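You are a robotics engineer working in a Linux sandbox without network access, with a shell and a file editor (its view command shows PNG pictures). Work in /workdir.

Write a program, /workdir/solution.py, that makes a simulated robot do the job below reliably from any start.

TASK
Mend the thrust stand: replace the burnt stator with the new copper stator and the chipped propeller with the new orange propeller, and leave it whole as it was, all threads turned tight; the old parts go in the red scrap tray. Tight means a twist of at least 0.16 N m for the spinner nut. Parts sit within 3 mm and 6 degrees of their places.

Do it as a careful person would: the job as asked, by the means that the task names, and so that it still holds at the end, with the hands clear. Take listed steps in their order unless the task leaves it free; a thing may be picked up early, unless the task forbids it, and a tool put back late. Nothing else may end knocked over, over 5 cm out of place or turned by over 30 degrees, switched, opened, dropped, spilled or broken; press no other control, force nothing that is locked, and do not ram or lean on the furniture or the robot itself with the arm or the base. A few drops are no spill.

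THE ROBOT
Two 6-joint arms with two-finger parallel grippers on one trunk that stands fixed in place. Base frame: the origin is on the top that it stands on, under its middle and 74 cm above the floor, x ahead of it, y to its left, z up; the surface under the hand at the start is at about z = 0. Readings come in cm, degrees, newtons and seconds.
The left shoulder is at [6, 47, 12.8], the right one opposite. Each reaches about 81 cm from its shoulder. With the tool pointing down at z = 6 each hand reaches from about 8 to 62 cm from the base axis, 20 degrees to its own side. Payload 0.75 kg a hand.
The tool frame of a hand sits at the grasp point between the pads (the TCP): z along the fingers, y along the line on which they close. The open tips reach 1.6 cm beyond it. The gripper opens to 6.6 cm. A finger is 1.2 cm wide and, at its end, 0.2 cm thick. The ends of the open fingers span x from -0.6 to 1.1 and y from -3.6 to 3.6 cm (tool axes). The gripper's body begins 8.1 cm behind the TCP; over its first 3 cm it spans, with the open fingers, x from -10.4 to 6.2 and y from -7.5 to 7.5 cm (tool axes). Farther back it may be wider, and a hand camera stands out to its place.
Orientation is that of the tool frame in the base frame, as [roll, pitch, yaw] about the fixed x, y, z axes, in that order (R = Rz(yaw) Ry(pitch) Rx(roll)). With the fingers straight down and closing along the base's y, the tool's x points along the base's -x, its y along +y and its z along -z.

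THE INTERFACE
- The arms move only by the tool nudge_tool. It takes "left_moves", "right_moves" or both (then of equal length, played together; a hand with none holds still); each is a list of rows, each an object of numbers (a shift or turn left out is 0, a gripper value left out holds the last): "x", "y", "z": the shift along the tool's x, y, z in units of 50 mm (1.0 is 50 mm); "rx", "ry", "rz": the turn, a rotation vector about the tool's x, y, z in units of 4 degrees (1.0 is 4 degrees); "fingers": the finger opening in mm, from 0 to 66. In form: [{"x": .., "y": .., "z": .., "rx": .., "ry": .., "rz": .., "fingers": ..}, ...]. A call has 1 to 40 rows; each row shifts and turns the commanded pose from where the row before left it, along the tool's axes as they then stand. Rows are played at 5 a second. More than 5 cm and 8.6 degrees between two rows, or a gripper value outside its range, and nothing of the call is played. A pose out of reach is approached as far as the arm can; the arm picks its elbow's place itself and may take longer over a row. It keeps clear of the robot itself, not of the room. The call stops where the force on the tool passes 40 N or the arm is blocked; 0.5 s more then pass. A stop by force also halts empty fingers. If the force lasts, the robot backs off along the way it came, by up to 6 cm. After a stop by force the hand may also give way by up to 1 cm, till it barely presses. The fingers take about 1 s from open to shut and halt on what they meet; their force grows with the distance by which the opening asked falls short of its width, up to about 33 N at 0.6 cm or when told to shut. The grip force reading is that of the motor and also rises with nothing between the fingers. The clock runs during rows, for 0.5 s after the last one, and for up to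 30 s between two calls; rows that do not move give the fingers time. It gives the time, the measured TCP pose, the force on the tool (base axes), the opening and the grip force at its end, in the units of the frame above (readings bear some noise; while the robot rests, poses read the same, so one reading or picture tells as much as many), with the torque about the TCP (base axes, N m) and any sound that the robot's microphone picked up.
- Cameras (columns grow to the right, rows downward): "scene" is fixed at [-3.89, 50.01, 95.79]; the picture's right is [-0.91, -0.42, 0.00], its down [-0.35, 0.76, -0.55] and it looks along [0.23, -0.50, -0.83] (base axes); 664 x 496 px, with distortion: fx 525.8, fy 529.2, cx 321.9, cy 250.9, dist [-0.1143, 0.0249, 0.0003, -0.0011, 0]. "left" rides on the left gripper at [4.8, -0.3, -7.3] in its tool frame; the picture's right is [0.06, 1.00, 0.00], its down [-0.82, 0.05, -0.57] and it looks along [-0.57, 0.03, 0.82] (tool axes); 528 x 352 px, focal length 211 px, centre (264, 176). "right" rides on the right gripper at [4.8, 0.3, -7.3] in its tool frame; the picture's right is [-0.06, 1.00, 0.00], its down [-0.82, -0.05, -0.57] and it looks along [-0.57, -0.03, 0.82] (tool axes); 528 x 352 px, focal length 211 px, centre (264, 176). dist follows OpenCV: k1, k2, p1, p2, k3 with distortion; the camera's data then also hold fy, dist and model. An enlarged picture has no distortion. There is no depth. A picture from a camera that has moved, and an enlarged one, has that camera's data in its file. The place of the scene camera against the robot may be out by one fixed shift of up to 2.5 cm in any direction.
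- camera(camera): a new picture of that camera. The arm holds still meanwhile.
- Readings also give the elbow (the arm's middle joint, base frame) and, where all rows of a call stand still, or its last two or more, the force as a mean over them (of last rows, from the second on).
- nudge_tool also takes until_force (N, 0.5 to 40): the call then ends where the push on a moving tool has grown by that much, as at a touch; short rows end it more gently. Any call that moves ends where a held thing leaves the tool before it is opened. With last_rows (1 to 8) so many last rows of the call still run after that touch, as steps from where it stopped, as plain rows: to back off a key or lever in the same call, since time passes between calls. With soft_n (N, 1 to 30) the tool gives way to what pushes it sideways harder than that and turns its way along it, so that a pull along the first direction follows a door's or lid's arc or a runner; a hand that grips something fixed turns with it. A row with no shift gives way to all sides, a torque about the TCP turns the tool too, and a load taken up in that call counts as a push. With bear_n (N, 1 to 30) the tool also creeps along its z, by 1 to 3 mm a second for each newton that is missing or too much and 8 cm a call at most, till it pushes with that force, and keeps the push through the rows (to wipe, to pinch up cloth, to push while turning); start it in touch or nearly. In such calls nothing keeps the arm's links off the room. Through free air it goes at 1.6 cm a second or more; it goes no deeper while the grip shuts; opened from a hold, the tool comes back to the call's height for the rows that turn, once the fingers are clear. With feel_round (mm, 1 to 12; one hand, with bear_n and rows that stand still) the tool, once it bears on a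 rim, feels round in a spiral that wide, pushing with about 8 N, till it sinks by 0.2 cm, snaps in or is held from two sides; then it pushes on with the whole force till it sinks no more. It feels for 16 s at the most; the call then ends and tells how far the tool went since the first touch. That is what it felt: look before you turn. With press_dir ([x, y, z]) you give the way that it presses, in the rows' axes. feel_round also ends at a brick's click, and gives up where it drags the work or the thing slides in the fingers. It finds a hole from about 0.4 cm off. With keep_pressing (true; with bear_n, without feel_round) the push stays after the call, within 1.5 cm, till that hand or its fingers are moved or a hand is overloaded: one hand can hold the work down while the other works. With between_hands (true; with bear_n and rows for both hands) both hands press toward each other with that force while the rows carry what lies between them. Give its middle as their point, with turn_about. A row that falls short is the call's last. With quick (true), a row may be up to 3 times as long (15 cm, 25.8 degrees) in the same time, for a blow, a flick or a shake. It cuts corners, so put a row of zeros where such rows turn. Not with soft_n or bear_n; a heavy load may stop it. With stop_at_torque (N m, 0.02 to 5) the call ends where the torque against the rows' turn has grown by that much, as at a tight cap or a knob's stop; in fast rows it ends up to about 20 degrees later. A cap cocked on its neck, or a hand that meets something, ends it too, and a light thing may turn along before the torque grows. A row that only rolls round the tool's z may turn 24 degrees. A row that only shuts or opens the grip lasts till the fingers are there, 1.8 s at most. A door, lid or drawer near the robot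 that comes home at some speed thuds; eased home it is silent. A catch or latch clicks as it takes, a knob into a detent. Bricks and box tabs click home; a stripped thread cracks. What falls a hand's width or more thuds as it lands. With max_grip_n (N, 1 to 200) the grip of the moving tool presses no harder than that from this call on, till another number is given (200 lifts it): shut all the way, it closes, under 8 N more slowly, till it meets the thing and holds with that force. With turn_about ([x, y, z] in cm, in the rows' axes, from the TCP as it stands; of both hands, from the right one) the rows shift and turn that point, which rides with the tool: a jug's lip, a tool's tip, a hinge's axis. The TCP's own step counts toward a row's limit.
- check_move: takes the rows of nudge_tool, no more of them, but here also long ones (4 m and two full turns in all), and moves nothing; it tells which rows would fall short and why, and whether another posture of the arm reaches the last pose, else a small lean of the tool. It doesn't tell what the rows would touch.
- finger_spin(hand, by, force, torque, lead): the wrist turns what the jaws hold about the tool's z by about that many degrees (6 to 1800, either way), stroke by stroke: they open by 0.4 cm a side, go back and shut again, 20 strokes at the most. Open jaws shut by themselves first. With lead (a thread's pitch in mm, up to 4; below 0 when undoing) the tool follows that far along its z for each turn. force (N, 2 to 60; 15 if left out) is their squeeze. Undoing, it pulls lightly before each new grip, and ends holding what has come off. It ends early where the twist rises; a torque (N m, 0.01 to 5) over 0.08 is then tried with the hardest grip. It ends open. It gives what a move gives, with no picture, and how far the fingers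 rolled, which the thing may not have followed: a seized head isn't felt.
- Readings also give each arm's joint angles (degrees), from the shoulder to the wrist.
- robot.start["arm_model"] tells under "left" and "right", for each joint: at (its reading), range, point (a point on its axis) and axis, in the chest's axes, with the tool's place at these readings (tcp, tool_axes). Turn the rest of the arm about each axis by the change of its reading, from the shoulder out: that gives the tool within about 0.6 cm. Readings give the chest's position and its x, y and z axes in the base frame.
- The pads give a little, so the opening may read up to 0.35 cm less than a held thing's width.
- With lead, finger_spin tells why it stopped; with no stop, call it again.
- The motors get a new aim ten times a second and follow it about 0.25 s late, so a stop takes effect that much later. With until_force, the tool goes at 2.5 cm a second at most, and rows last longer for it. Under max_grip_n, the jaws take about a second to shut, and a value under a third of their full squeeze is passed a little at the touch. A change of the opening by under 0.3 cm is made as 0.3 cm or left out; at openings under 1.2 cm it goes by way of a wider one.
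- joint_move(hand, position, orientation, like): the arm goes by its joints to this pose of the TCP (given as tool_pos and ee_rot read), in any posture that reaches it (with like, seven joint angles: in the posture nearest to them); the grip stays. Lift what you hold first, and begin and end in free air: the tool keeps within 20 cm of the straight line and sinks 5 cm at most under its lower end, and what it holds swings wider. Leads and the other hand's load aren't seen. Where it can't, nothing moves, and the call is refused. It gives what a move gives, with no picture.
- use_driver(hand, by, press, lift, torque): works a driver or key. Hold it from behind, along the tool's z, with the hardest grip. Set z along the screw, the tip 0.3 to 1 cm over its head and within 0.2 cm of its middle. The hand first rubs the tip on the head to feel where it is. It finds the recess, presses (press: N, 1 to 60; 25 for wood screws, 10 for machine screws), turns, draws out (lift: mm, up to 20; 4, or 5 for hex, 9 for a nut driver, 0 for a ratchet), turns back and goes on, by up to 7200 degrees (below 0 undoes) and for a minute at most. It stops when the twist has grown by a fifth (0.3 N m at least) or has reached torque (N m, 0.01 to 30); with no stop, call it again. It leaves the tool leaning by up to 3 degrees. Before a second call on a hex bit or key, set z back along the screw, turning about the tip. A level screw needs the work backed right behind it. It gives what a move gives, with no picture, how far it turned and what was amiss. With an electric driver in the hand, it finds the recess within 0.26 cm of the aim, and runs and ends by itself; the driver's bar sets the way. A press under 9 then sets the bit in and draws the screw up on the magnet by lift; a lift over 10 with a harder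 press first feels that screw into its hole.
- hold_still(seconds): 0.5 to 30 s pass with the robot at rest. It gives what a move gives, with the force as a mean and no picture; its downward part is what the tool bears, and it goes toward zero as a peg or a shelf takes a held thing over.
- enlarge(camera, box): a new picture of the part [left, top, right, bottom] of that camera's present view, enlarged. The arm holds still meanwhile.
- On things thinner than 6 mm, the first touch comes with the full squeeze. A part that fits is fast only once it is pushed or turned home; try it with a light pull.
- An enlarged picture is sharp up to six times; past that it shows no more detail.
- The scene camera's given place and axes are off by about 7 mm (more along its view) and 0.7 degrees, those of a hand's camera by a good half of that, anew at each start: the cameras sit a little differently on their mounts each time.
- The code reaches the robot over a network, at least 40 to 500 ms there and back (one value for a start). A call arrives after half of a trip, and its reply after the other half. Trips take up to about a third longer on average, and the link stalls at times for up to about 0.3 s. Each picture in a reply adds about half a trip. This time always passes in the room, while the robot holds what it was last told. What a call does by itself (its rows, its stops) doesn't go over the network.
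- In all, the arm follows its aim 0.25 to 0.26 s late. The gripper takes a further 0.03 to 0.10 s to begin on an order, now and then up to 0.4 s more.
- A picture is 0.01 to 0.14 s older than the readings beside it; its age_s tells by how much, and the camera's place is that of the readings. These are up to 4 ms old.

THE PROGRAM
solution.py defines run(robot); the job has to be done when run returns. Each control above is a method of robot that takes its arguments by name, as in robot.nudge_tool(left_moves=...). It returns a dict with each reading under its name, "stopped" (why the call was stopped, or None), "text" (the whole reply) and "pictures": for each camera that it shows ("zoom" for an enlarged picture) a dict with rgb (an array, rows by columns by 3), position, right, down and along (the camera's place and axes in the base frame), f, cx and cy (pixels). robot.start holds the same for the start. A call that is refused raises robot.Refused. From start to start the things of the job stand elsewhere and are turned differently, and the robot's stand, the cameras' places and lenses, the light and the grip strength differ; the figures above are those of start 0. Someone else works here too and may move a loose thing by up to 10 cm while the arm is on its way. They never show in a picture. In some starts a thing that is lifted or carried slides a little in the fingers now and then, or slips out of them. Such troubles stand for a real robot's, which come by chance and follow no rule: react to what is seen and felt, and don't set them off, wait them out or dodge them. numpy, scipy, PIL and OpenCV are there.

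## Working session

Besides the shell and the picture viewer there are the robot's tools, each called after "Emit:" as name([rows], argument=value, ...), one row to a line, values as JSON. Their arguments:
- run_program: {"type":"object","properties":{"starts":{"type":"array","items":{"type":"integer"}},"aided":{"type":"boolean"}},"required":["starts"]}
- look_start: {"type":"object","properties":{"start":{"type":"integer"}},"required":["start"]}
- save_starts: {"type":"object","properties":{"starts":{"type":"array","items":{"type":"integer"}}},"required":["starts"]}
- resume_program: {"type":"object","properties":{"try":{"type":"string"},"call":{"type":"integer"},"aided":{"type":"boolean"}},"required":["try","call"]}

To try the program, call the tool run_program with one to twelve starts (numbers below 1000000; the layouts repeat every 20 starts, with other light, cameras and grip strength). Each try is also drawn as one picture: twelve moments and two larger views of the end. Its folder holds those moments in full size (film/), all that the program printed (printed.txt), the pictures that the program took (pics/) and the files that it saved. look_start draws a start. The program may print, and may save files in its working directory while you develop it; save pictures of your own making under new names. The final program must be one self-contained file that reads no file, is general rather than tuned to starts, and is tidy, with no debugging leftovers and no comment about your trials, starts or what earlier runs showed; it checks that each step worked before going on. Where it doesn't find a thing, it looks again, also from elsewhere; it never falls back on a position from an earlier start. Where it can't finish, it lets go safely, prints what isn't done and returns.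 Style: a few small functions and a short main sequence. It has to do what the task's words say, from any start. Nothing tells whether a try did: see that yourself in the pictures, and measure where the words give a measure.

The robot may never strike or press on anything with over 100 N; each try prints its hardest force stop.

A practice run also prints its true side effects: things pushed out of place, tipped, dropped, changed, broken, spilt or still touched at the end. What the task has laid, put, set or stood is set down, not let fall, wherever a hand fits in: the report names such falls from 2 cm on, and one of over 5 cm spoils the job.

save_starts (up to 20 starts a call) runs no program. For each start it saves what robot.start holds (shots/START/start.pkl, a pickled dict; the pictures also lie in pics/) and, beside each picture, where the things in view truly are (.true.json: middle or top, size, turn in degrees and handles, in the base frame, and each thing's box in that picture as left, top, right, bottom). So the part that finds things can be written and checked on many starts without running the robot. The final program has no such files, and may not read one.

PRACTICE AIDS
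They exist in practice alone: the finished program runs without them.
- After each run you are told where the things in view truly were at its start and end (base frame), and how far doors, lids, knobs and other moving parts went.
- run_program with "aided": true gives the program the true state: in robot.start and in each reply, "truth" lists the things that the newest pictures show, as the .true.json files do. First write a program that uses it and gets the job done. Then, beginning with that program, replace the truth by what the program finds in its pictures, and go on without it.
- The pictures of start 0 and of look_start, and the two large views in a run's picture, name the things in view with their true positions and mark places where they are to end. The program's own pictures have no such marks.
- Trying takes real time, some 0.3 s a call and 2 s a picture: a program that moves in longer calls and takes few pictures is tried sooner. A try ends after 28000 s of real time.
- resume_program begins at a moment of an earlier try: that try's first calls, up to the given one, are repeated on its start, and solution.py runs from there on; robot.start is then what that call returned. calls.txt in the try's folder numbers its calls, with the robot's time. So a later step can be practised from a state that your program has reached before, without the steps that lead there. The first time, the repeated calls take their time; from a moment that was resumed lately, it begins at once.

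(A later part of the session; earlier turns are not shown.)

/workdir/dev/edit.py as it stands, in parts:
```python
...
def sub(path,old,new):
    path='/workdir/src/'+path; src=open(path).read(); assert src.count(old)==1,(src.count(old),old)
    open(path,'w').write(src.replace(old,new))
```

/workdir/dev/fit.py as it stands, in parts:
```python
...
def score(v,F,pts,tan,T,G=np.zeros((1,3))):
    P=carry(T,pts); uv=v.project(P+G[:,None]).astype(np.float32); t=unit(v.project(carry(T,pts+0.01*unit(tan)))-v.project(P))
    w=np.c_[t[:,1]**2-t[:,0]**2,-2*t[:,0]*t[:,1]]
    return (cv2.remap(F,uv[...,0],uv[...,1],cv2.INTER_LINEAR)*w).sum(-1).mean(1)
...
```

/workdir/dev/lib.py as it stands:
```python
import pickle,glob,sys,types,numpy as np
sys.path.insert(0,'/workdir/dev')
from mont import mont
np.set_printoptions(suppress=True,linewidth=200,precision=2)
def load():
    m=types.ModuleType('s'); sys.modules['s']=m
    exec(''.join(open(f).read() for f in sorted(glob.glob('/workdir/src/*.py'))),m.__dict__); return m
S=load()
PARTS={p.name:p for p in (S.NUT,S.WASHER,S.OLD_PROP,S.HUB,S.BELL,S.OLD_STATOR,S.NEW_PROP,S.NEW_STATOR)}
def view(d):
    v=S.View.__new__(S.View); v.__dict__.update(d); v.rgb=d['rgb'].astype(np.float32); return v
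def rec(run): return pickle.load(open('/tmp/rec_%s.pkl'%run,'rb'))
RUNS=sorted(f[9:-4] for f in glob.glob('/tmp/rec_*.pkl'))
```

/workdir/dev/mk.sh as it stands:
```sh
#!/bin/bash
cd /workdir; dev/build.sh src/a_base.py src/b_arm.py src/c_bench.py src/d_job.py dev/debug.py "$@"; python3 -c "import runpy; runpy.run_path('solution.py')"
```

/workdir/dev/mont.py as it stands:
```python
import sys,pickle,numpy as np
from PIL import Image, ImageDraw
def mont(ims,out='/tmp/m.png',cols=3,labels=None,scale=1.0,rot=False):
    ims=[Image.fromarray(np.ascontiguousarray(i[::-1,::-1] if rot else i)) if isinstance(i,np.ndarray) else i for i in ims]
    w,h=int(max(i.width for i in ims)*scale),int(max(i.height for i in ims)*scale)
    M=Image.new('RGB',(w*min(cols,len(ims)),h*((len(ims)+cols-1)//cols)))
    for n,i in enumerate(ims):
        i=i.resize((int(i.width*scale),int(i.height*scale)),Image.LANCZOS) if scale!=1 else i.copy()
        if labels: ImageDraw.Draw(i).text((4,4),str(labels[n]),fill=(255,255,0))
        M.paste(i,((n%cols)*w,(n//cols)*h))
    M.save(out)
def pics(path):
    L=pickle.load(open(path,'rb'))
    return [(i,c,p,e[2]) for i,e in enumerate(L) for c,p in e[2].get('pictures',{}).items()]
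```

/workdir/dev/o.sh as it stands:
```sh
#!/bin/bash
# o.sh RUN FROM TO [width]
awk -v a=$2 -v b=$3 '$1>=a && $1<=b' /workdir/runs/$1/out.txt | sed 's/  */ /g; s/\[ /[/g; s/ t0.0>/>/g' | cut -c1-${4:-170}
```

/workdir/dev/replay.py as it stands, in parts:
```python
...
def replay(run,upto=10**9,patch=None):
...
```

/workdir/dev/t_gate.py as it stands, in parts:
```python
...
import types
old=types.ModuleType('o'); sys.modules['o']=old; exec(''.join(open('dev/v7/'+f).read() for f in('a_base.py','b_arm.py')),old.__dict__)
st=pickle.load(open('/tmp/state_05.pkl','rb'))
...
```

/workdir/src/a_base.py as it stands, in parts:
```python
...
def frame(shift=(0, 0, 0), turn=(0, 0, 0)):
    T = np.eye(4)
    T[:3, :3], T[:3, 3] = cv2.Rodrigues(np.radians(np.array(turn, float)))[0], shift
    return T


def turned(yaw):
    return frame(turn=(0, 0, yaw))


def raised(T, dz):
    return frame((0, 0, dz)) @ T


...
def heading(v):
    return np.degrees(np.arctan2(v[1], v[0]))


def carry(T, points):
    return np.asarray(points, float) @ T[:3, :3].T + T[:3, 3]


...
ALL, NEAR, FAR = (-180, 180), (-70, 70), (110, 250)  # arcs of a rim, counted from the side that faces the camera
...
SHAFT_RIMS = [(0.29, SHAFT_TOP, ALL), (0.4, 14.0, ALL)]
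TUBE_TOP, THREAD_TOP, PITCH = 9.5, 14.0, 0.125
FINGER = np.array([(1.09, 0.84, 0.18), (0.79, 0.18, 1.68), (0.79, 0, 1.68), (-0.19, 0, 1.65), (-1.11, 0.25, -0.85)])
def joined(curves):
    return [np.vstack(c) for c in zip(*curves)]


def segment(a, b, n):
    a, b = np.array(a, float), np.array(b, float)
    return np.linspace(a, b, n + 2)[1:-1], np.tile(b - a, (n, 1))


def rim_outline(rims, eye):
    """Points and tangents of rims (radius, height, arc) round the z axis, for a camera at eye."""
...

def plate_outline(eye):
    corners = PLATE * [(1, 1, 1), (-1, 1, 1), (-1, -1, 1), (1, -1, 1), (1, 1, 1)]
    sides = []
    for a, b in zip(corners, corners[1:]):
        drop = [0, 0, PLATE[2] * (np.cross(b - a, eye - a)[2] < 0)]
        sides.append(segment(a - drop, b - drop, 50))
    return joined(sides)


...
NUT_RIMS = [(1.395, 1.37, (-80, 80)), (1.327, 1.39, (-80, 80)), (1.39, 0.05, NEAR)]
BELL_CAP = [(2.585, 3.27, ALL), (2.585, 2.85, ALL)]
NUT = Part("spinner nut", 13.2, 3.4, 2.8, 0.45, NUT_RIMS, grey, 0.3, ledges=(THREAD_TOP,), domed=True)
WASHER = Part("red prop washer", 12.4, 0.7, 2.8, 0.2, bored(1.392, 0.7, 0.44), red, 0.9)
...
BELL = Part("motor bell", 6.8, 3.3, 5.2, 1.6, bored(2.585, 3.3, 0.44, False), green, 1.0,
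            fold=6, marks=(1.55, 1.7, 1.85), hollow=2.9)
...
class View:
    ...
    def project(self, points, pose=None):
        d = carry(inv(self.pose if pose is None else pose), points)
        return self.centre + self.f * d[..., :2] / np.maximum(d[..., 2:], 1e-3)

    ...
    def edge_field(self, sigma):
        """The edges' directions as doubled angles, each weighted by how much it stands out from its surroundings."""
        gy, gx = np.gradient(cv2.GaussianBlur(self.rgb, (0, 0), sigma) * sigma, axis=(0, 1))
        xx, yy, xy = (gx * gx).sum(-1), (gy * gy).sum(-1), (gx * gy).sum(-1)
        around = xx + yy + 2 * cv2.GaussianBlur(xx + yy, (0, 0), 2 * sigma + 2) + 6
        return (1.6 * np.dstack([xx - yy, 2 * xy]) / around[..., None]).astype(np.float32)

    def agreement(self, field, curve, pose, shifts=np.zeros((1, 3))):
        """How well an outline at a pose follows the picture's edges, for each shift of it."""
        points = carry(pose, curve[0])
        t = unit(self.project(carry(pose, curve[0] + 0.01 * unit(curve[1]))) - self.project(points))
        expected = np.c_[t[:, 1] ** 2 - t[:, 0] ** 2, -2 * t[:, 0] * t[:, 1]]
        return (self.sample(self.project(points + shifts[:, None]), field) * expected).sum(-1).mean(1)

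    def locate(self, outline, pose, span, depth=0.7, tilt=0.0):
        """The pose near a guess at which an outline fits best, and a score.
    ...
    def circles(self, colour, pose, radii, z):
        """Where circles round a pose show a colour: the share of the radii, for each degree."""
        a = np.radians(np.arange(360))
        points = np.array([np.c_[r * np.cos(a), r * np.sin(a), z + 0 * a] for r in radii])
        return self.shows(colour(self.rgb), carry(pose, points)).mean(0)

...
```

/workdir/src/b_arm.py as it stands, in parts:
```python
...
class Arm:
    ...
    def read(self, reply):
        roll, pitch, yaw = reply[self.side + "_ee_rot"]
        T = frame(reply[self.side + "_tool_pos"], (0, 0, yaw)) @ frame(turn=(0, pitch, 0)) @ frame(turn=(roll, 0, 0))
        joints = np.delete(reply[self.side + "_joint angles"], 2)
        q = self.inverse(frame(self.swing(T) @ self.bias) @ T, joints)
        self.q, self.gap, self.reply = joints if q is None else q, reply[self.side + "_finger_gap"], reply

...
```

Emit:
run_program(starts=[188,189,190,191,192,193,194,195,196,197,198,199], aided=true)

```text
start 188: the program ran to its end; ended at 1200 s after 676 calls; force stops 0; side effects: none; picture: runs/028_start188/film.png
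truly, at the start (base frame, cm): new copper stator middle [45.2, -15.8, 1.2], turned 98.0 degrees; motor bell middle [35.0, -3.0, 8.5], turned -90.0 degrees; knurled drive hub middle [35.0, -3.0, 10.7], turned -90.0 degrees; new orange propeller middle [24.5, -28.1, 0.6], turned 124.0 degrees; spinner nut middle [35.0, -3.0, 14.9], turned -90.0 degrees; burnt stator middle [35.0, -3.0, 7.8], turned -90.0 degrees; chipped propeller middle [35.0, -3.0, 11.9], turned -90.0 degrees; red scrap tray top [27.4, 25.0, 0.4], turned -70.0 degrees; red scrap tray middle [27.4, 25.0, 1.5], turned -70.0 degrees; thrust stand leaflet middle [65.0, -4.5, 13.3], turned -84.0 degrees
truly, at the end (base frame, cm): new copper stator middle [35.0, -3.0, 7.8], turned 180.0 degrees; motor bell middle [35.0, -2.9, 8.5], turned -90.0 degrees; knurled drive hub middle [35.0, -3.0, 10.7], turned -90.0 degrees; new orange propeller middle [34.9, -3.0, 11.9], turned -87.0 degrees; red prop washer middle [34.9, -3.0, 12.8], turned -90.0 degrees; spinner nut middle [35.0, -3.0, 14.9], turned 53.0 degrees; burnt stator middle [29.5, 25.6, 1.6], turned 20.0 degrees; chipped propeller middle [24.4, 23.8, 1.0], turned 109.0 degrees; red scrap tray top [27.4, 25.0, 0.4], turned -70.0 degrees; red scrap tray middle [27.4, 25.0, 1.5], turned -70.0 degrees
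Trying again: emulated slip at [ 44.00 -26.00   4.00]
Trying again: emulated slip at [ 43.00 -27.00  15.00]
   [call 664 nudge_tool stopped: stopped in row 36 (right hand): the torque grew by the amount asked; the commanded pose is now the measured one]
   [call 672 nudge_tool stopped: stopped in row 3 (right hand): the torque grew by the amount asked; the commanded pose is now the measured one]
The thrust stand is mended.

start 189: the program ran to its end; ended at 1056 s after 634 calls; force stops 0; side effects: none; picture: runs/028_start189/film.png
truly, at the start (base frame, cm): new copper stator middle [29.5, -27.5, 1.2], turned -164.0 degrees; motor bell middle [30.0, -8.0, 8.5], turned -90.0 degrees; knurled drive hub middle [30.0, -8.0, 10.7], turned -90.0 degrees; new orange propeller middle [40.7, -47.4, 0.6], turned -25.0 degrees; red prop washer middle [30.0, -8.0, 12.8], turned -90.0 degrees; spinner nut middle [30.0, -8.0, 14.9], turned -90.0 degrees; burnt stator middle [30.0, -8.0, 7.8], turned -90.0 degrees; chipped propeller middle [30.0, -8.0, 11.9], turned -90.0 degrees; red scrap tray top [33.7, 27.4, 0.4], turned -85.0 degrees; thrust stand leaflet middle [51.4, -16.7, 13.3], turned -102.0 degrees; red scrap tray middle [33.7, 27.4, 1.5], turned -85.0 degrees
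truly, at the end (base frame, cm): new copper stator middle [30.1, -8.0, 7.8], turned -180.0 degrees; motor bell middle [30.0, -7.9, 8.5], turned -90.0 degrees; knurled drive hub middle [30.0, -8.0, 10.7], turned -90.0 degrees; new orange propeller middle [30.0, -8.0, 11.9], turned 90.0 degrees; red prop washer middle [30.0, -8.1, 12.8], turned -91.0 degrees; spinner nut middle [30.0, -8.0, 14.9], turned -32.0 degrees; burnt stator middle [35.7, 27.6, 1.6], turned 5.0 degrees; chipped propeller middle [30.4, 27.1, 1.0], turned -85.0 degrees; red scrap tray top [33.7, 27.4, 0.4], turned -85.0 degrees; red scrap tray middle [33.7, 27.4, 1.5], turned -85.0 degrees; thrust stand leaflet middle [51.4, -16.7, 13.3], turned -102.0 degrees
Trying again: emulated slip at [17.00 -4.00  2.00]
Trying again: emulated slip at [22.00 -5.00 19.00]
   [call 619 nudge_tool stopped: stopped in row 35 (right hand): the torque grew by the amount asked; the commanded pose is now the measured one]
   [call 628 nudge_tool stopped: stopped in row 3 (right hand): the torque grew by the amount asked; the commanded pose is now the measured one]
The thrust stand is mended.

start 190: the program ran to its end; ended at 1314 s after 618 calls; force stops 0; side effects: none; picture: runs/028_start190/film.png
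truly, at the start (base frame, cm): new copper stator middle [15.7, -11.7, 1.2], turned -22.0 degrees; motor bell middle [30.0, -8.0, 8.5], turned -90.0 degrees; knurled drive hub middle [30.0, -8.0, 10.7], turned -90.0 degrees; new orange propeller middle [40.4, -37.2, 0.6], turned 168.0 degrees; red prop washer middle [30.0, -8.0, 12.8], turned -90.0 degrees; spinner nut middle [30.0, -8.0, 14.9], turned -90.0 degrees; burnt stator middle [30.0, -8.0, 7.8], turned -90.0 degrees; chipped propeller middle [30.0, -8.0, 11.9], turned -90.0 degrees; red scrap tray top [26.4, 26.2, 0.4], turned -91.0 degrees; red scrap tray middle [26.4, 26.2, 1.5], turned -91.0 degrees; thrust stand leaflet middle [63.4, -3.7, 13.3], turned -89.0 degrees
truly, at the end (base frame, cm): new copper stator middle [30.0, -7.9, 7.8], turned -31.0 degrees; motor bell middle [30.0, -7.9, 8.5], turned -90.0 degrees; knurled drive hub middle [30.0, -7.9, 10.7], turned -87.0 degrees; new orange propeller middle [30.0, -8.1, 11.9], turned -91.0 degrees; red prop washer middle [30.0, -8.1, 12.8], turned -90.0 degrees; spinner nut middle [30.0, -8.0, 14.9], turned -33.0 degrees; burnt stator middle [23.6, 26.1, 1.6], turned -1.0 degrees; chipped propeller middle [29.1, 25.8, 1.0], turned -90.0 degrees; red scrap tray top [26.4, 26.2, 0.4], turned -91.0 degrees; red scrap tray middle [26.4, 26.2, 1.5], turned -91.0 degrees
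Trying again: emulated slip at [  8.00 -18.00  13.00]
Trying again: emulated slip at [  9.00 -18.00  19.00]
   [call 607 nudge_tool stopped: stopped in row 17 (right hand): the torque grew by the amount asked; the commanded pose is now the measured one]
   [call 614 nudge_tool stopped: stopped in row 3 (right hand): the torque grew by the amount asked; the commanded pose is now the measured one]
The thrust stand is mended.

start 191: the program ran to its end; ended at 630 s after 379 calls; force stops 0; side effects: none; picture: runs/028_start191/film.png
truly, at the start (base frame, cm): new copper stator middle [17.3, -23.6, 1.2], turned 103.0 degrees; motor bell middle [30.0, 2.0, 8.5], turned -90.0 degrees; knurled drive hub middle [30.0, 2.0, 10.7], turned -90.0 degrees; new orange propeller middle [12.3, 3.1, 0.6], turned -74.0 degrees; red prop washer middle [30.0, 2.0, 12.8], turned -90.0 degrees; spinner nut middle [30.0, 2.0, 14.9], turned -90.0 degrees; burnt stator middle [30.0, 2.0, 7.8], turned -90.0 degrees; chipped propeller middle [30.0, 2.0, 11.9], turned -90.0 degrees; red scrap tray top [43.6, 34.5, 0.4], turned -109.0 degrees; red scrap tray middle [43.6, 34.5, 1.5], turned -109.0 degrees; thrust stand leaflet middle [57.7, -5.3, 13.3], turned -92.0 degrees
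truly, at the end (base frame, cm): new copper stator middle [17.3, -23.6, 1.2], turned 103.0 degrees; motor bell middle [6.5, 24.5, 2.6], turned -157.0 degrees; knurled drive hub middle [16.5, 23.6, 0.6], turned -90.0 degrees; new orange propeller middle [12.3, 3.1, 0.6], turned -74.0 degrees; red prop washer middle [24.6, 20.6, 0.4], turned -30.0 degrees; spinner nut middle [17.0, 15.5, 1.7], turned -159.0 degrees; burnt stator middle [30.0, 2.0, 7.8], turned -90.0 degrees; chipped propeller middle [40.2, 34.8, 1.0], turned -109.0 degrees; red scrap tray top [43.6, 34.5, 0.4], turned -109.0 degrees; red scrap tray middle [43.6, 34.5, 1.5], turned -109.0 degrees; thrust stand leaflet middle [57.7, -5.3, 13.3], turned -92.0 degrees
Trying again: emulated slip at [  7.00  21.00   6.00]
Stopped: the motor bell is not to be found
Not done: put aside the motor bell; scrap the burnt stator; mount the new copper stator; mount the motor bell; mount the knurled drive hub; mount the new orange propeller; mount the red prop washer; mount the spinner nut

start 192: the program ran to its end; ended at 1275 s after 716 calls; force stops 0; side effects: none; picture: runs/028_start192/film.png
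truly, at the start (base frame, cm): new copper stator middle [49.0, -5.1, 1.2], turned 56.0 degrees; motor bell middle [35.0, 2.0, 8.5], turned -90.0 degrees; knurled drive hub middle [35.0, 2.0, 10.7], turned -90.0 degrees; new orange propeller middle [23.6, -17.2, 0.6], turned -65.0 degrees; red prop washer middle [35.0, 2.0, 12.8], turned -90.0 degrees; spinner nut middle [35.0, 2.0, 14.9], turned -90.0 degrees; burnt stator middle [35.0, 2.0, 7.8], turned -90.0 degrees; chipped propeller middle [35.0, 2.0, 11.9], turned -90.0 degrees; red scrap tray top [38.8, 32.3, 0.4], turned -71.0 degrees; red scrap tray middle [38.8, 32.3, 1.5], turned -71.0 degrees
truly, at the end (base frame, cm): new copper stator middle [35.0, 2.0, 7.8], turned 60.0 degrees; motor bell middle [35.0, 1.9, 8.5], turned -149.0 degrees; knurled drive hub middle [35.0, 1.9, 10.7], turned -61.0 degrees; new orange propeller middle [34.9, 2.0, 11.9], turned 89.0 degrees; red prop washer middle [35.0, 2.0, 12.8], turned -90.0 degrees; spinner nut middle [35.0, 2.0, 14.9], turned 5.0 degrees; burnt stator middle [40.8, 32.9, 1.6], turned 19.0 degrees; chipped propeller middle [35.6, 31.1, 1.0], turned -71.0 degrees; red scrap tray top [38.8, 32.3, 0.4], turned -71.0 degrees; red scrap tray middle [38.8, 32.3, 1.5], turned -71.0 degrees
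Trying again: emulated slip at [ 18.00   9.00  19.00]
Trying again: the motor bell has been moved
Trying again: emulated slip at [ 13.00  19.00  18.00]
Trying again: the spinner nut has been moved
   [call 706 nudge_tool stopped: stopped in row 23 (left hand): the torque grew by the amount asked; the commanded pose is now the measured one]
   [call 712 nudge_tool stopped: stopped in row 7 (left hand): the torque grew by the amount asked; the commanded pose is now the measured one]
The thrust stand is mended.

start 193: the program ran to its end; ended at 1277 s after 723 calls; force stops 0; side effects: none; picture: runs/028_start193/film.png
truly, at the start (base frame, cm): new copper stator middle [37.6, -31.9, 1.2], turned -149.0 degrees; motor bell middle [35.0, 2.0, 8.5], turned -90.0 degrees; knurled drive hub middle [35.0, 2.0, 10.7], turned -90.0 degrees; new orange propeller middle [10.2, -11.6, 0.6], turned -24.0 degrees; red prop washer middle [35.0, 2.0, 12.8], turned -90.0 degrees; spinner nut middle [35.0, 2.0, 14.9], turned -90.0 degrees; chipped propeller middle [35.0, 2.0, 11.9], turned -90.0 degrees; red scrap tray top [33.3, 33.0, 0.4], turned -79.0 degrees; red scrap tray middle [33.3, 33.0, 1.5], turned -79.0 degrees
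truly, at the end (base frame, cm): new copper stator middle [35.0, 1.9, 7.8], turned -90.0 degrees; motor bell middle [34.9, 2.0, 8.5], turned 90.0 degrees; knurled drive hub middle [34.9, 2.0, 10.7], turned -90.0 degrees; new orange propeller middle [34.9, 2.0, 11.9], turned -90.0 degrees; red prop washer middle [35.1, 2.0, 12.8], turned -90.0 degrees; spinner nut middle [35.0, 2.0, 14.9], turned 122.0 degrees; burnt stator middle [35.5, 33.4, 1.6], turned 11.0 degrees; chipped propeller middle [30.2, 32.3, 1.0], turned -76.0 degrees; red scrap tray top [33.3, 33.0, 0.4], turned -79.0 degrees; red scrap tray middle [33.3, 33.0, 1.5], turned -79.0 degrees
Trying again: emulated slip at [ 14.00  13.00   4.00]
Trying again: emulated slip at [ 26.00   8.00  19.00]
   [call 712 nudge_tool stopped: stopped in row 35 (left hand): the torque grew by the amount asked; the commanded pose is now the measured one]
   [call 719 nudge_tool stopped: stopped in row 3 (left hand): the torque grew by the amount asked; the commanded pose is now the measured one]
The thrust stand is mended.

start 194: the program ran to its end; ended at 1549 s after 785 calls; force stops 0; side effects: none; picture: runs/028_start194/film.png
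truly, at the start (base frame, cm): new copper stator middle [25.3, -18.8, 1.2], turned 27.0 degrees; motor bell middle [30.0, -3.0, 8.5], turned -90.0 degrees; knurled drive hub middle [30.0, -3.0, 10.7], turned -90.0 degrees; new orange propeller middle [20.1, -41.0, 0.6], turned 73.0 degrees; red prop washer middle [30.0, -3.0, 12.8], turned -90.0 degrees; spinner nut middle [30.0, -3.0, 14.9], turned -90.0 degrees; burnt stator middle [30.0, -3.0, 7.8], turned -90.0 degrees; chipped propeller middle [30.0, -3.0, 11.9], turned -90.0 degrees; red scrap tray top [38.1, 28.9, 0.4], turned -86.0 degrees; red scrap tray middle [38.1, 28.9, 1.5], turned -86.0 degrees; thrust stand leaflet middle [59.0, -14.7, 13.3], turned -79.0 degrees
truly, at the end (base frame, cm): new copper stator middle [30.0, -3.0, 7.8], turned 31.0 degrees; motor bell middle [17.8, -20.5, 2.6], turned -103.0 degrees; knurled drive hub middle [15.8, -20.5, 0.6], turned -92.0 degrees; new orange propeller middle [20.1, -41.0, 0.6], turned 73.0 degrees; red prop washer middle [34.6, -21.9, 0.4], turned -60.0 degrees; spinner nut middle [16.3, -11.7, 1.7], turned 14.0 degrees; burnt stator middle [40.1, 29.1, 1.6], turned 4.0 degrees; chipped propeller middle [34.6, 28.6, 1.0], turned -86.0 degrees; red scrap tray top [38.1, 28.9, 0.4], turned -86.0 degrees; red scrap tray middle [38.1, 28.9, 1.5], turned -86.0 degrees; thrust stand leaflet middle [59.0, -14.7, 13.3], turned -79.0 degrees
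Trying again: emulated slip at [  7.00 -19.00   4.00]
Trying again: emulated slip at [  7.00 -19.00  19.00]
Trying again: the motor bell has been moved
Trying again: the motor bell has been moved
Trying again: the motor bell has been moved
Trying again: the motor bell has been moved
Trying again: the motor bell has been moved
Trying again: the motor bell has been moved
Trying again: the motor bell has been moved
Trying again: the motor bell has been moved
Trying again: the motor bell has been moved
Stopped: the motor bell cannot be brought to its place
Not done: mount the motor bell; mount the knurled drive hub; mount the new orange propeller; mount the red prop washer; mount the spinner nut

start 195: the program ran to its end; ended at 1195 s after 592 calls; force stops 0; side effects: none; picture: runs/028_start195/film.png
truly, at the start (base frame, cm): new copper stator middle [18.5, -13.0, 1.2], turned 28.0 degrees; motor bell middle [30.0, -8.0, 8.5], turned -90.0 degrees; knurled drive hub middle [30.0, -8.0, 10.7], turned -90.0 degrees; new orange propeller middle [29.8, -41.6, 0.6], turned -5.0 degrees; red prop washer middle [30.0, -8.0, 12.8], turned -90.0 degrees; spinner nut middle [30.0, -8.0, 14.9], turned -90.0 degrees; burnt stator middle [30.0, -8.0, 7.8], turned -90.0 degrees; chipped propeller middle [30.0, -8.0, 11.9], turned -90.0 degrees; red scrap tray top [35.4, 20.8, 0.4], turned -68.0 degrees; red scrap tray middle [35.4, 20.8, 1.5], turned -68.0 degrees; thrust stand leaflet middle [62.6, -4.4, 13.3], turned -94.0 degrees
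truly, at the end (base frame, cm): new copper stator middle [30.0, -8.0, 7.8], turned 30.0 degrees; motor bell middle [30.0, -8.0, 8.5], turned -90.0 degrees; knurled drive hub middle [30.0, -7.9, 10.7], turned -90.0 degrees; new orange propeller middle [30.1, -8.0, 11.9], turned 89.0 degrees; red prop washer middle [30.0, -8.1, 12.8], turned -90.0 degrees; spinner nut middle [30.0, -8.0, 14.9], turned 140.0 degrees; burnt stator middle [37.7, 21.6, 1.6], turned 22.0 degrees; chipped propeller middle [32.5, 19.6, 1.0], turned 112.0 degrees; red scrap tray top [35.4, 20.8, 0.4], turned -68.0 degrees; red scrap tray middle [35.4, 20.8, 1.5], turned -68.0 degrees
Trying again: emulated slip at [ 11.00 -17.00  19.00]
Trying again: emulated slip at [ 20.00 -11.00  18.00]
   [call 579 nudge_tool stopped: stopped in row 35 (right hand): the torque grew by the amount asked; the commanded pose is now the measured one]
   [call 588 nudge_tool stopped: stopped in row 3 (right hand): the torque grew by the amount asked; the commanded pose is now the measured one]
The thrust stand is mended.

start 196: the program ran to its end; ended at 1261 s after 676 calls; force stops 0; side effects: none; picture: runs/028_start196/film.png
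truly, at the start (base frame, cm): new copper stator middle [14.2, -27.2, 1.2], turned 12.0 degrees; motor bell middle [30.0, -3.0, 8.5], turned -90.0 degrees; knurled drive hub middle [30.0, -3.0, 10.7], turned -90.0 degrees; new orange propeller middle [33.0, -26.1, 0.6], turned 3.0 degrees; red prop washer middle [30.0, -3.0, 12.8], turned -90.0 degrees; spinner nut middle [30.0, -3.0, 14.9], turned -90.0 degrees; burnt stator middle [30.0, -3.0, 7.8], turned -90.0 degrees; chipped propeller middle [30.0, -3.0, 11.9], turned -90.0 degrees; red scrap tray top [33.7, 26.5, 0.4], turned -115.0 degrees; red scrap tray middle [33.7, 26.5, 1.5], turned -115.0 degrees; thrust stand leaflet middle [64.3, -8.0, 13.3], turned -91.0 degrees
truly, at the end (base frame, cm): new copper stator middle [30.0, -3.1, 7.8], turned -1.0 degrees; motor bell middle [30.0, -3.0, 8.5], turned 150.0 degrees; knurled drive hub middle [29.9, -3.0, 10.7], turned -84.0 degrees; new orange propeller middle [30.0, -3.0, 11.9], turned 89.0 degrees; red prop washer middle [30.0, -3.0, 12.8], turned -90.0 degrees; spinner nut middle [30.0, -3.0, 14.9], turned -44.0 degrees; burnt stator middle [31.0, 27.1, 1.6], turned -25.0 degrees; chipped propeller middle [36.0, 24.9, 1.0], turned -115.0 degrees; red scrap tray top [33.7, 26.5, 0.4], turned -115.0 degrees; red scrap tray middle [33.7, 26.5, 1.5], turned -115.0 degrees
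Trying again: emulated slip at [ 43.00 -16.00  13.00]
   [call 296 nudge_tool stopped: stopped in row 5 (right hand): the held thing left the tool; the commanded pose is now the measured one]
Trying again: the motor bell has slipped from the fingers
   [call 326 nudge_tool stopped: stopped in row 5 (right hand): the held thing left the tool; the commanded pose is now the measured one]
Trying again: the motor bell has slipped from the fingers
Trying again: emulated slip at [29.00 -3.00 17.00]
   [call 664 nudge_tool stopped: stopped in row 33 (right hand): the torque grew by the amount asked; the commanded pose is now the measured one]
   [call 672 nudge_tool stopped: stopped in row 3 (right hand): the torque grew by the amount asked; the commanded pose is now the measured one]
The thrust stand is mended.

start 197: the program ran to its end; ended at 1172 s after 646 calls; force stops 0; side effects: none; picture: runs/028_start197/film.png
truly, at the start (base frame, cm): new copper stator middle [51.2, -25.8, 1.2], turned 79.0 degrees; motor bell middle [35.0, -3.0, 8.5], turned -90.0 degrees; knurled drive hub middle [35.0, -3.0, 10.7], turned -90.0 degrees; new orange propeller middle [31.5, -18.2, 0.6], turned 157.0 degrees; red prop washer middle [35.0, -3.0, 12.8], turned -90.0 degrees; spinner nut middle [35.0, -3.0, 14.9], turned -90.0 degrees; burnt stator middle [35.0, -3.0, 7.8], turned -90.0 degrees; chipped propeller middle [35.0, -3.0, 11.9], turned -90.0 degrees; red scrap tray top [34.9, 30.6, 0.4], turned -120.0 degrees; red scrap tray middle [34.9, 30.6, 1.5], turned -120.0 degrees; thrust stand leaflet middle [63.2, 2.9, 13.3], turned -94.0 degrees
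truly, at the end (base frame, cm): new copper stator middle [35.0, -3.1, 7.8], turned 90.0 degrees; motor bell middle [35.0, -3.1, 8.5], turned -91.0 degrees; knurled drive hub middle [35.0, -3.0, 10.7], turned 35.0 degrees; new orange propeller middle [35.0, -3.0, 11.9], turned 89.0 degrees; red prop washer middle [35.0, -3.1, 12.8], turned -90.0 degrees; spinner nut middle [35.0, -3.0, 14.9], turned 50.0 degrees; burnt stator middle [32.3, 31.5, 1.6], turned -30.0 degrees; chipped propeller middle [37.1, 28.6, 1.0], turned -120.0 degrees; red scrap tray top [34.9, 30.6, 0.4], turned -120.0 degrees; red scrap tray middle [34.9, 30.6, 1.5], turned -120.0 degrees
Trying again: emulated slip at [ 18.00 -22.00   4.00]
Trying again: emulated slip at [ 19.00 -22.00  17.00]
   [call 634 nudge_tool stopped: stopped in row 36 (right hand): the torque grew by the amount asked; the commanded pose is now the measured one]
   [call 642 nudge_tool stopped: stopped in row 3 (right hand): the torque grew by the amount asked; the commanded pose is now the measured one]
The thrust stand is mended.

start 198: the program ran to its end; ended at 815 s after 513 calls; force stops 0; side effects: none; picture: runs/028_start198/film.png
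truly, at the start (base frame, cm): new copper stator middle [9.8, -28.3, 1.2], turned 59.0 degrees; motor bell middle [30.0, -8.0, 8.5], turned -90.0 degrees; knurled drive hub middle [30.0, -8.0, 10.7], turned -90.0 degrees; new orange propeller middle [38.0, -24.4, 0.6], turned -133.0 degrees; red prop washer middle [30.0, -8.0, 12.8], turned -90.0 degrees; spinner nut middle [30.0, -8.0, 14.9], turned -90.0 degrees; burnt stator middle [30.0, -8.0, 7.8], turned -90.0 degrees; chipped propeller middle [30.0, -8.0, 11.9], turned -90.0 degrees; red scrap tray top [31.2, 28.0, 0.4], turned -79.0 degrees; red scrap tray middle [31.2, 28.0, 1.5], turned -79.0 degrees; thrust stand leaflet middle [64.1, -15.1, 13.3], turned -97.0 degrees
truly, at the end (base frame, cm): new copper stator middle [30.0, -8.0, 7.8], turned 60.0 degrees; motor bell middle [18.3, -21.1, 2.5], turned -7.0 degrees; knurled drive hub middle [24.7, -26.5, 0.6], turned -91.0 degrees; new orange propeller middle [39.3, -25.1, 0.6], turned -119.0 degrees; red prop washer middle [15.4, -18.8, 0.4], turned -91.0 degrees; spinner nut middle [16.7, -10.5, 1.7], turned 22.0 degrees; burnt stator middle [33.4, 28.0, 1.6], turned 10.0 degrees; chipped propeller middle [27.9, 27.0, 1.0], turned -79.0 degrees; red scrap tray top [31.2, 28.0, 0.4], turned -79.0 degrees; red scrap tray middle [31.2, 28.0, 1.5], turned -79.0 degrees; thrust stand leaflet middle [64.1, -15.1, 13.3], turned -97.0 degrees
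Trying again: emulated slip at [  6.00 -18.00   4.00]
Trying again: emulated slip at [ 34.00 -14.00  18.00]
Stopped: the motor bell is not to be found
Not done: mount the motor bell; mount the knurled drive hub; mount the new orange propeller; mount the red prop washer; mount the spinner nut

start 199: the program ran to its end; ended at 861 s after 530 calls; force stops 0; side effects: none; picture: runs/028_start199/film.png
truly, at the start (base frame, cm): new copper stator middle [26.2, -23.3, 1.2], turned -33.0 degrees; motor bell middle [35.0, -3.0, 8.5], turned -90.0 degrees; knurled drive hub middle [35.0, -3.0, 10.7], turned -90.0 degrees; new orange propeller middle [23.8, -33.8, 0.6], turned -156.0 degrees; red prop washer middle [35.0, -3.0, 12.8], turned -90.0 degrees; spinner nut middle [35.0, -3.0, 14.9], turned -90.0 degrees; burnt stator middle [35.0, -3.0, 7.8], turned -90.0 degrees; chipped propeller middle [35.0, -3.0, 11.9], turned -90.0 degrees; red scrap tray top [33.5, 24.9, 0.4], turned -80.0 degrees; red scrap tray middle [33.5, 24.9, 1.5], turned -80.0 degrees
truly, at the end (base frame, cm): new copper stator middle [35.0, -3.1, 7.8], turned -30.0 degrees; motor bell middle [54.6, 52.3, 2.6], turned 85.0 degrees; knurled drive hub middle [30.1, -17.4, 0.6], turned 139.0 degrees; new orange propeller middle [23.8, -33.8, 0.6], turned -156.0 degrees; red prop washer middle [20.9, -11.4, 0.4], turned -90.0 degrees; spinner nut middle [21.1, -3.2, 1.7], turned 19.0 degrees; burnt stator middle [35.5, 25.5, 1.6], turned 12.0 degrees; chipped propeller middle [30.2, 24.4, 1.0], turned -79.0 degrees; red scrap tray top [33.5, 24.9, 0.4], turned -80.0 degrees; red scrap tray middle [33.5, 24.9, 1.5], turned -80.0 degrees
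Trying again: emulated slip at [ 47.00 -24.00  18.00]
Trying again: the motor bell has been moved
Trying again: emulated slip at [ 39.00 -20.00  19.00]
Stopped: the motor bell is not to be found
Not done: mount the motor bell; mount the knurled drive hub; mount the new orange propeller; mount the red prop washer; mount the spinner nut
```

```bash
cd /workdir; dev/o.sh 028_start191 275 330 170 | grep -v settle | head -12; echo; dev/o.sh 028_start194 385 440 170 | grep -v settle | head -24;  echo; dev/o.sh 028_start198 385 440 170 | grep -v settle | grep -A8 emul | head -24; echo; dev/o.sh 028_start199 385 530 170 | grep -v settle | grep -A14 emul | head -24
```

```text
 275 > find motor bell (view, view, view) t=
 275 sightings motor bell (view, view, view) <[7.23 21.38 0.00] 0.0> -> (<[6.00 24.50 0.00] 0.0>) 
 278 inspect motor bell <[6.00 24.50 0.00] 0.0> 1.600 -> None score 0.17 truth [6.50 24.50 0.95] yaw -157.0 tilt 90
 279 inspect motor bell <[6.00 24.50 0.00] 0.0> 3.000 -> None score 0.15 truth [6.50 24.50 0.95] yaw -157.0 tilt 90
 280 sightings motor bell (view) <[6.00 24.50 0.00] 0.0> -> (<[6.00 24.50 0.00] 0.0>) 
 308 sightings motor bell [12] <[7.23 21.38 0.00] 0.0> -> (<[6.50 24.50 0.00] 0.0>) 
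 311 inspect motor bell <[6.50 24.50 0.00] 0.0> 1.600 -> None score 0.15 truth [6.50 24.50 0.95] yaw -157.0 tilt 90
 312 inspect motor bell <[6.50 24.50 0.00] 0.0> 3.000 -> None score 0.17 truth [6.50 24.50 0.95] yaw -157.0 tilt 90
 313 sightings motor bell (view) <[6.50 24.50 0.00] 0.0> -> (<[6.00 24.50 0.00] 0.0>) 

 386 shut_on motor bell -> None at <[6.57 -18.65 1.50] -148.0 t0.4> gap 5.13 F [1.0, 0.1, 3.9] M -0.01
 388 inspect motor bell <[6.56 -18.69 2.11] 1.5 t0.2> 0.700 0.900 1.500 -> <[6.59 -18.72 2.16] 1.4 t0.6> score 0.75 truth [7.30 -19.00 2.15] yaw -89.0 tilt 0
 388 > slide_on seat t=
 390 ! slide_on Lost('emulated slip at [7.00 -19.00 19.00]')
 390 > find_again motor bell t=790.9
 402 > find motor bell (view, view, view) t=
 402 sightings motor bell (view, view, view) <[6.64 -18.85 0.00] 0.0> -> (<[19.00 -20.50 0.00] 0.0>) 
 405 inspect motor bell <[19.00 -20.50 0.00] 0.0> 1.600 -> None score 0.28 truth [17.80 -20.50 0.95] yaw -103.0 tilt 155
 406 inspect motor bell <[19.00 -20.50 0.00] 0.0> 3.000 -> None score 0.33 truth [17.80 -20.50 0.95] yaw -103.0 tilt 155
 407 sightings motor bell (view) <[19.00 -20.50 0.00] 0.0> -> (<[18.50 -20.50 0.00] 0.0>) 
 436 sightings motor bell [12] <[6.64 -18.85 0.00] 0.0> -> (<[18.50 -20.50 0.00] 0.0>) 
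 439 inspect motor bell <[18.50 -20.50 0.00] 0.0> 1.600 -> None score 0.30 truth [17.80 -20.50 0.95] yaw -103.0 tilt 155
 440 inspect motor bell <[18.50 -20.50 0.00] 0.0> 3.000 -> None score 0.34 truth [17.80 -20.50 0.95] yaw -103.0 tilt 155

 390 ! slide_on Lost('emulated slip at [34.00 -14.00 18.00]')
 390 > find_again motor bell t=646.1
 401 > find motor bell (view, view, view) t=
 401 sightings motor bell (view, view, view) <[33.76 -14.29 0.00] 0.0> -> (<[18.50 -21.00 0.00] 0.0>) 
 404 inspect motor bell <[18.50 -21.00 0.00] 0.0> 1.600 -> None score 0.14 truth [18.30 -21.10 0.85] yaw -7.0 tilt 90
 405 inspect motor bell <[18.50 -21.00 0.00] 0.0> 3.000 -> None score 0.17 truth [18.30 -21.10 0.85] yaw -7.0 tilt 90
 406 sightings motor bell (view) <[18.50 -21.00 0.00] 0.0> -> (<[18.00 -20.50 0.00] 0.0>) 
 436 sightings motor bell [12] <[33.76 -14.29 0.00] 0.0> -> (<[18.00 -21.00 0.00] 0.0>) 
 439 inspect motor bell <[18.00 -21.00 0.00] 0.0> 1.600 -> None score 0.14 truth [18.30 -21.10 0.85] yaw -7.0 tilt 90

 409 ! slide_on Lost('emulated slip at [39.00 -20.00 19.00]')
 409 > find_again motor bell t=697.5
 420 > find motor bell (view, view, view) t=
 420 sightings motor bell (view, view, view) <[38.95 -20.24 0.00] 0.0> -> () 
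 448 sightings motor bell [12] <[38.95 -20.24 0.00] 0.0> -> (<[55.50 52.00 0.00] 0.0>) 
 451 inspect motor bell <[55.50 52.00 0.00] 0.0> 1.600 -> None score 0.15 truth [54.60 52.30 0.95] yaw 85.0 tilt 90
 452 inspect motor bell <[55.50 52.00 0.00] 0.0> 3.000 -> None score 0.15 truth [54.60 52.30 0.95] yaw 85.0 tilt 90
 453 sightings motor bell (view) <[55.50 52.00 0.00] 0.0> -> (<[56.00 51.00 0.00] 0.0>) 
 455 inspect motor bell <[56.00 51.00 0.00] 0.0> 1.600 -> None score 0.14 truth [54.60 52.30 0.95] yaw 85.0 tilt 90
 456 inspect motor bell <[56.00 51.00 0.00] 0.0> 3.000 -> None score 0.16 truth [54.60 52.30 0.95] yaw 85.0 tilt 90
 457 sightings motor bell (view) <[56.00 51.00 0.00] 0.0> -> (<[56.00 51.50 0.00] 0.0>) 
 485 sightings motor bell [12] <[38.95 -20.24 0.00] 0.0> -> (<[56.00 52.00 0.00] 0.0>) 
 489 inspect motor bell <[56.00 52.00 0.00] 0.0> 1.600 -> None score 0.15 truth [54.60 52.30 0.95] yaw 85.0 tilt 90
 490 inspect motor bell <[56.00 52.00 0.00] 0.0> 3.000 -> None score 0.19 truth [54.60 52.30 0.95] yaw 85.0 tilt 90
 491 sightings motor bell (view) <[56.00 52.00 0.00] 0.0> -> (<[56.00 52.00 0.00] 0.0>) 
```

```bash
cd /workdir; cat > /tmp/t3.py <<'EOF'
import sys; sys.path.insert(0,'/workdir/dev')
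from lib import *
from mont import pics
ims=[];lab=[]
for s,calls in (('191',(279,312)),('194',(406,440)),('198',(405,440)),('199',(452,456))):
    for p in pics('runs/028_start%s/log.pkl'%s):
        if p[0] in calls:
            rgb=p[2]['rgb']; ims.append(rgb); lab.append('%s %d'%(s,p[0]))
mont(ims,'/tmp/m.png',4,lab,0.7)
EOF
python3 /tmp/t3.py
```

```text
(no output)
```

View /tmp/m.png

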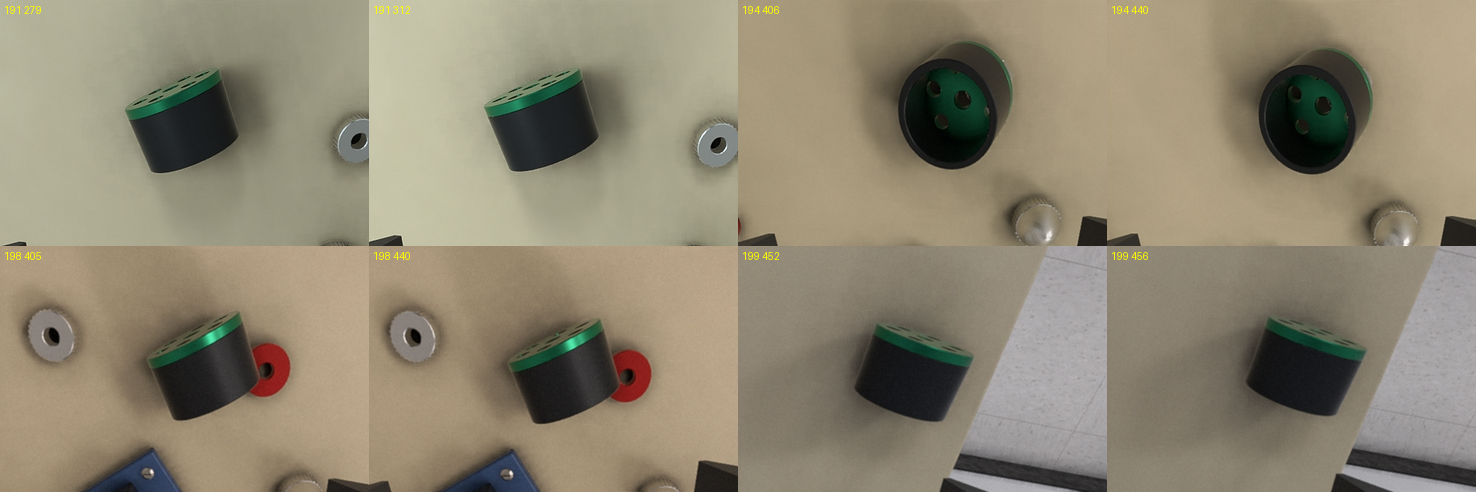

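```bash
cd /workdir; cp src/*.py dev/v9/; cat dev/replay.py | head -50; cat > /tmp/t4.py <<'EOF'
import sys; sys.path.insert(0,'/workdir/dev')
from lib import *
L=pickle.load(open('runs/028_start191/log.pkl','rb'))
print([t for t in L[279][2]['truth'] if 'bell' in t['name']], L[279][1])
EOF
python3 /tmp/t4.py
```

```text
"""replay(run, upto) -> (globals, job): replays a run's own solution.py on its log; job.allviews lists the views"""
import pickle,os,sys,io,contextlib,numpy as np
class Stop(BaseException): pass
def replay(run,upto=10**9,patch=None):
    d='/workdir/runs/'+run; log=pickle.load(open(d+'/log.pkl','rb')); os.makedirs('/tmp/rp',exist_ok=True); cwd=os.getcwd(); os.chdir('/tmp/rp')
    import types; m=types.ModuleType('x'); sys.modules['x']=m; g=m.__dict__; exec(open(d+'/solution.py').read(),g)
    class R:
        Refused=RuntimeError
        def __getattr__(s,n): raise Stop()
    L=g['_Log'](R(),log[:upto+1]); g['LOG']=L; V={}; look=g['Arm'].look; J=[]
    def look2(s,*a,**k):
        v=look(s,*a,**k); v.side=s.side; v.truth=dict(L.truth); v.lens=s.lens; V[len(L.log)-1]=v; return v
    g['Arm'].look=look2; init=g['Job'].__init__
    def init2(s,*a): J.append(s); init(s,*a)
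    g['Job'].__init__=init2
    if patch: patch(g)
    with contextlib.redirect_stdout(io.StringIO()):
        try: g['_run'](L)
        except (Exception,Stop) as e: pass
    os.chdir(cwd); J[0].allviews=V; return g,J[0]
[{'name': 'motor bell', 'centre': [6.5, 24.5, 2.6], 'size': [5.2, 5.2, 3.3], 'yaw': -157.0, 'tilt': 90, 'foot_top_z': [-0.8, 6.0]}] {'camera': 'left', 'box': [171, 23, 344, 139]}
```

```bash
cd /workdir; cat > /tmp/c1.py <<'EOF'
import sys; sys.path.insert(0,'/workdir/dev')
import pickle,re,numpy as np
from replay import replay
def one(run):
    lines=open('/workdir/runs/%s/out.txt'%run).read().split('\n'); want={}
    for l in lines:
        m=re.match(r' *(\d+) +inspect motor bell <\[(.*?)\].*?> (1.600|3.000) ->.*tilt (\d+)',l)
        if m and (m[3]=='3.000' or int(m[4])>100 or len(want)<1): want[int(m[1])]=np.array(m[2].split(),float)
    want=dict(list(want.items())[:4])
    g,J=replay(run,max(want)+1); out=[]
    for k,guess in want.items():
        v=J.allviews[k]; out.append((run,k,guess,dict(rgb=v.rgb.astype(np.uint8),q=v.q,pose=v.pose,f=v.f,centre=v.centre),v.truth['motor bell']))
    return out
if __name__=='__main__':
    from multiprocessing import Pool
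    R=Pool(2,maxtasksperchild=1).map(one,['028_start191','028_start194','028_start198','028_start199','027_start183','026_start172','026_start185','028_start193'],1)
    pickle.dump(sum(R,[]),open('/tmp/tumble.pkl','wb')); print([(r[0][-3:],r[1],r[4]['tilt']) for r in sum(R,[])])
EOF
time python3 /tmp/c1.py
```

```text
[('191', 278, 90), ('191', 279, 90), ('191', 312, 90), ('191', 344, 90), ('194', 280, 0), ('194', 405, 155), ('194', 406, 155), ('194', 439, 155), ('198', 283, 0), ('198', 405, 90), ('198', 440, 90), ('198', 475, 90), ('199', 272, 0), ('199', 452, 90), ('199', 456, 90), ('199', 490, 90), ('183', 310, 180), ('183', 351, 180), ('172', 324, 180), ('185', 318, 180), ('193', 269, 0), ('193', 393, 180)]
real	4m1.336s
user	6m58.800s
sys	0m15.647s
```

```bash
cd /workdir; cat > /tmp/e1.py <<'EOF'
import sys,re; sys.path.insert(0,'/workdir/dev')
from edit import *
A,B,C,D='a_base.py','b_arm.py','c_bench.py','d_job.py'
sub(A,'''def plate_outline(eye):''','''def bell_outline(eye):
    """The edges of the motor bell, from whichever side it is seen."""
    (r, top, _), (_, seam, _) = BELL_CAP
    half = np.degrees(np.arccos(r / max(r + 0.01, norm(eye[:2]))))
    rims = [(r, top, ALL if eye[2] > top else (-half, half)), (r, seam, (-half, half))]
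    rims += [(r, 0, ALL), (r - 0.33, 0, ALL)] if eye[2] < 0 else [(r, 0, (-half, half))]
    sides = [segment(*carry(turned(heading(eye) + a), [(r, 0, 0), (r, 0, top)]), 20) for a in (-half, half) if half > 30]
    return joined([rim_outline(rims, eye)] + sides)


def plate_outline(eye):''')
sub(A,'BELL_CAP = [(2.585, 3.27, ALL), (2.585, 2.85, ALL)]\n','')
sub(A,'TUBE_TOP, THREAD_TOP','BELL_CAP = [(2.585, 3.27, ALL), (2.585, 2.85, ALL)]\nTUBE_TOP, THREAD_TOP')
open('/workdir/src/'+A,'a').write('''
    def tumbled_bell(self, point):
        """The pose in which the bell rests near a point of the table, whichever way up, and a score."""
        field, fits = self.edge_field(0.1 * self.f / norm(point - self.pose[:3, 3])), []
        shifts = np.array(list(product(np.arange(-2, 2.1, 0.2), np.arange(-2, 2.1, 0.2), [0])))
        for yaw, tilt in [(0, 0), (0, 180), *product(range(0, 360, 10), (20, 40, 90, 140, 160))]:
            pose = frame(point, (0, 0, yaw)) @ frame(turn=(0, tilt, 0)) @ frame((0, 0, -BELL.height / 2))
            pose = raised(pose, abs(pose[2, [0, 2]]) @ [BELL.width / 2, BELL.height / 2])
            scores = self.agreement(field, bell_outline(carry(inv(pose), self.pose[:3, 3])), pose, shifts)
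            pose = frame(shifts[scores.argmax()]) @ pose
            cap, rim = (self.circles(green, pose, [2.45], z).mean() for z in (3.1, 0.1))
            fits.append((scores.max() + 0.2 * (cap - rim), pose))
        return self.locate(bell_outline, max(fits, key=lambda fit: fit[0])[1], 0.2, 0.3, 8.0)
''')
EOF
python3 /tmp/e1.py; cat > dev/t_tumble.py <<'EOF'
import sys; sys.path.insert(0,'/workdir/dev')
from lib import *
import time,cv2
from numpy.linalg import inv
ims=[];lab=[]
for run,k,guess,d,t in pickle.load(open('/tmp/tumble.pkl','rb')):
    v=view(d); t0=time.time(); pose,score=v.tumbled_bell(guess*[1,1,0])
    print(run[-3:],k,'score %.2f'%score,S.carry(pose,(0,0,1.65)),'tilt %.0f dir %.0f'%(np.degrees(np.arccos(np.clip(pose[2,2],-1,1))),S.heading(pose[:3,2])),'| truth',t['centre'],t['tilt'],t['yaw'],'%.1fs'%(time.time()-t0))
    im=d['rgb'].copy()
    for u in v.project(S.carry(pose,S.bell_outline(S.carry(inv(pose),v.pose[:3,3]))[0])): cv2.circle(im,(int(u[0]),int(u[1])),2,(255,0,255),-1)
    ims.append(im); lab.append('%s %d'%(run[-3:],k))
mont(ims,'/tmp/m.png',6,lab,0.45)
EOF
python3 dev/t_tumble.py
```

```text
191 278 score 0.53 [ 5.74 24.73  2.38] tilt 88 dir 114 | truth [6.5, 24.5, 2.6] 90 -157.0 4.8s
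191 279 score 0.69 [ 5.77 24.62  2.27] tilt 90 dir 114 | truth [6.5, 24.5, 2.6] 90 -157.0 4.5s
191 312 score 0.56 [ 5.73 24.72  2.42] tilt 88 dir 114 | truth [6.5, 24.5, 2.6] 90 -157.0 4.3s
191 344 score 0.70 [ 5.75 24.63  2.3 ] tilt 90 dir 114 | truth [6.5, 24.5, 2.6] 90 -157.0 4.4s
194 280 score 0.91 [  6.61 -13.89   1.68] tilt 1 dir -80 | truth [7.4, -14.0, 1.7] 0 -90.0 4.1s
194 405 score 0.51 [ 17.82 -20.24   1.62] tilt 180 dir -58 | truth [17.8, -20.5, 2.6] 155 -103.0 3.9s
194 406 score 0.53 [ 17.82 -20.23   1.72] tilt 180 dir -56 | truth [17.8, -20.5, 2.6] 155 -103.0 4.0s
194 439 score 0.52 [ 16.98 -20.45   2.65] tilt 160 dir 174 | truth [17.8, -20.5, 2.6] 155 -103.0 4.6s
198 283 score 0.83 [  5.18 -19.36   1.35] tilt 1 dir 165 | truth [6.0, -19.6, 1.7] 0 -75.0 4.4s
198 405 score 0.32 [ 18.35 -20.77   2.32] tilt 90 dir -99 | truth [18.3, -21.1, 2.5] 90 -7.0 4.5s
198 440 score 0.30 [ 18.48 -20.78   2.22] tilt 90 dir -100 | truth [18.3, -21.1, 2.5] 90 -7.0 4.3s
198 475 score 0.42 [ 17.78 -20.71   2.32] tilt 90 dir -97 | truth [18.3, -21.1, 2.5] 90 -7.0 4.4s
199 272 score 0.86 [ 45.7  -18.12   1.38] tilt 1 dir -162 | truth [45.0, -17.4, 1.7] 0 -89.0 4.0s
199 452 score 0.34 [55.68 52.86  2.8 ] tilt 90 dir 179 | truth [54.6, 52.3, 2.6] 90 85.0 4.3s
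199 456 score 0.31 [55.51 51.19  2.53] tilt 89 dir 171 | truth [54.6, 52.3, 2.6] 90 85.0 4.1s
199 490 score 0.31 [55.54 50.91  2.59] tilt 90 dir 170 | truth [54.6, 52.3, 2.6] 90 85.0 4.5s
183 310 score 0.83 [5.67 8.22 1.76] tilt 17 dir 108 | truth [5.2, 8.5, 1.7] 180 -140.0 4.4s
183 351 score 0.72 [-3.94 11.45  1.59] tilt 20 dir 90 | truth [-4.3, 11.8, 1.7] 180 -149.0 4.5s
172 324 score 0.92 [13.62  6.6   1.45] tilt 19 dir 110 | truth [14.7, 7.4, 1.7] 180 106.0 4.5s
185 318 score 0.91 [16.16 -3.12  1.7 ] tilt 0 dir -128 | truth [17.3, -3.1, 1.8] 180 -83.0 4.2s
193 269 score 0.90 [14.64 11.69  1.62] tilt 0 dir -22 | truth [14.0, 11.6, 1.7] 0 -112.0 4.6s
193 393 score 0.94 [13.77 -6.12  1.55] tilt 1 dir -95 | truth [13.1, -6.2, 1.7] 180 42.0 4.8s
```

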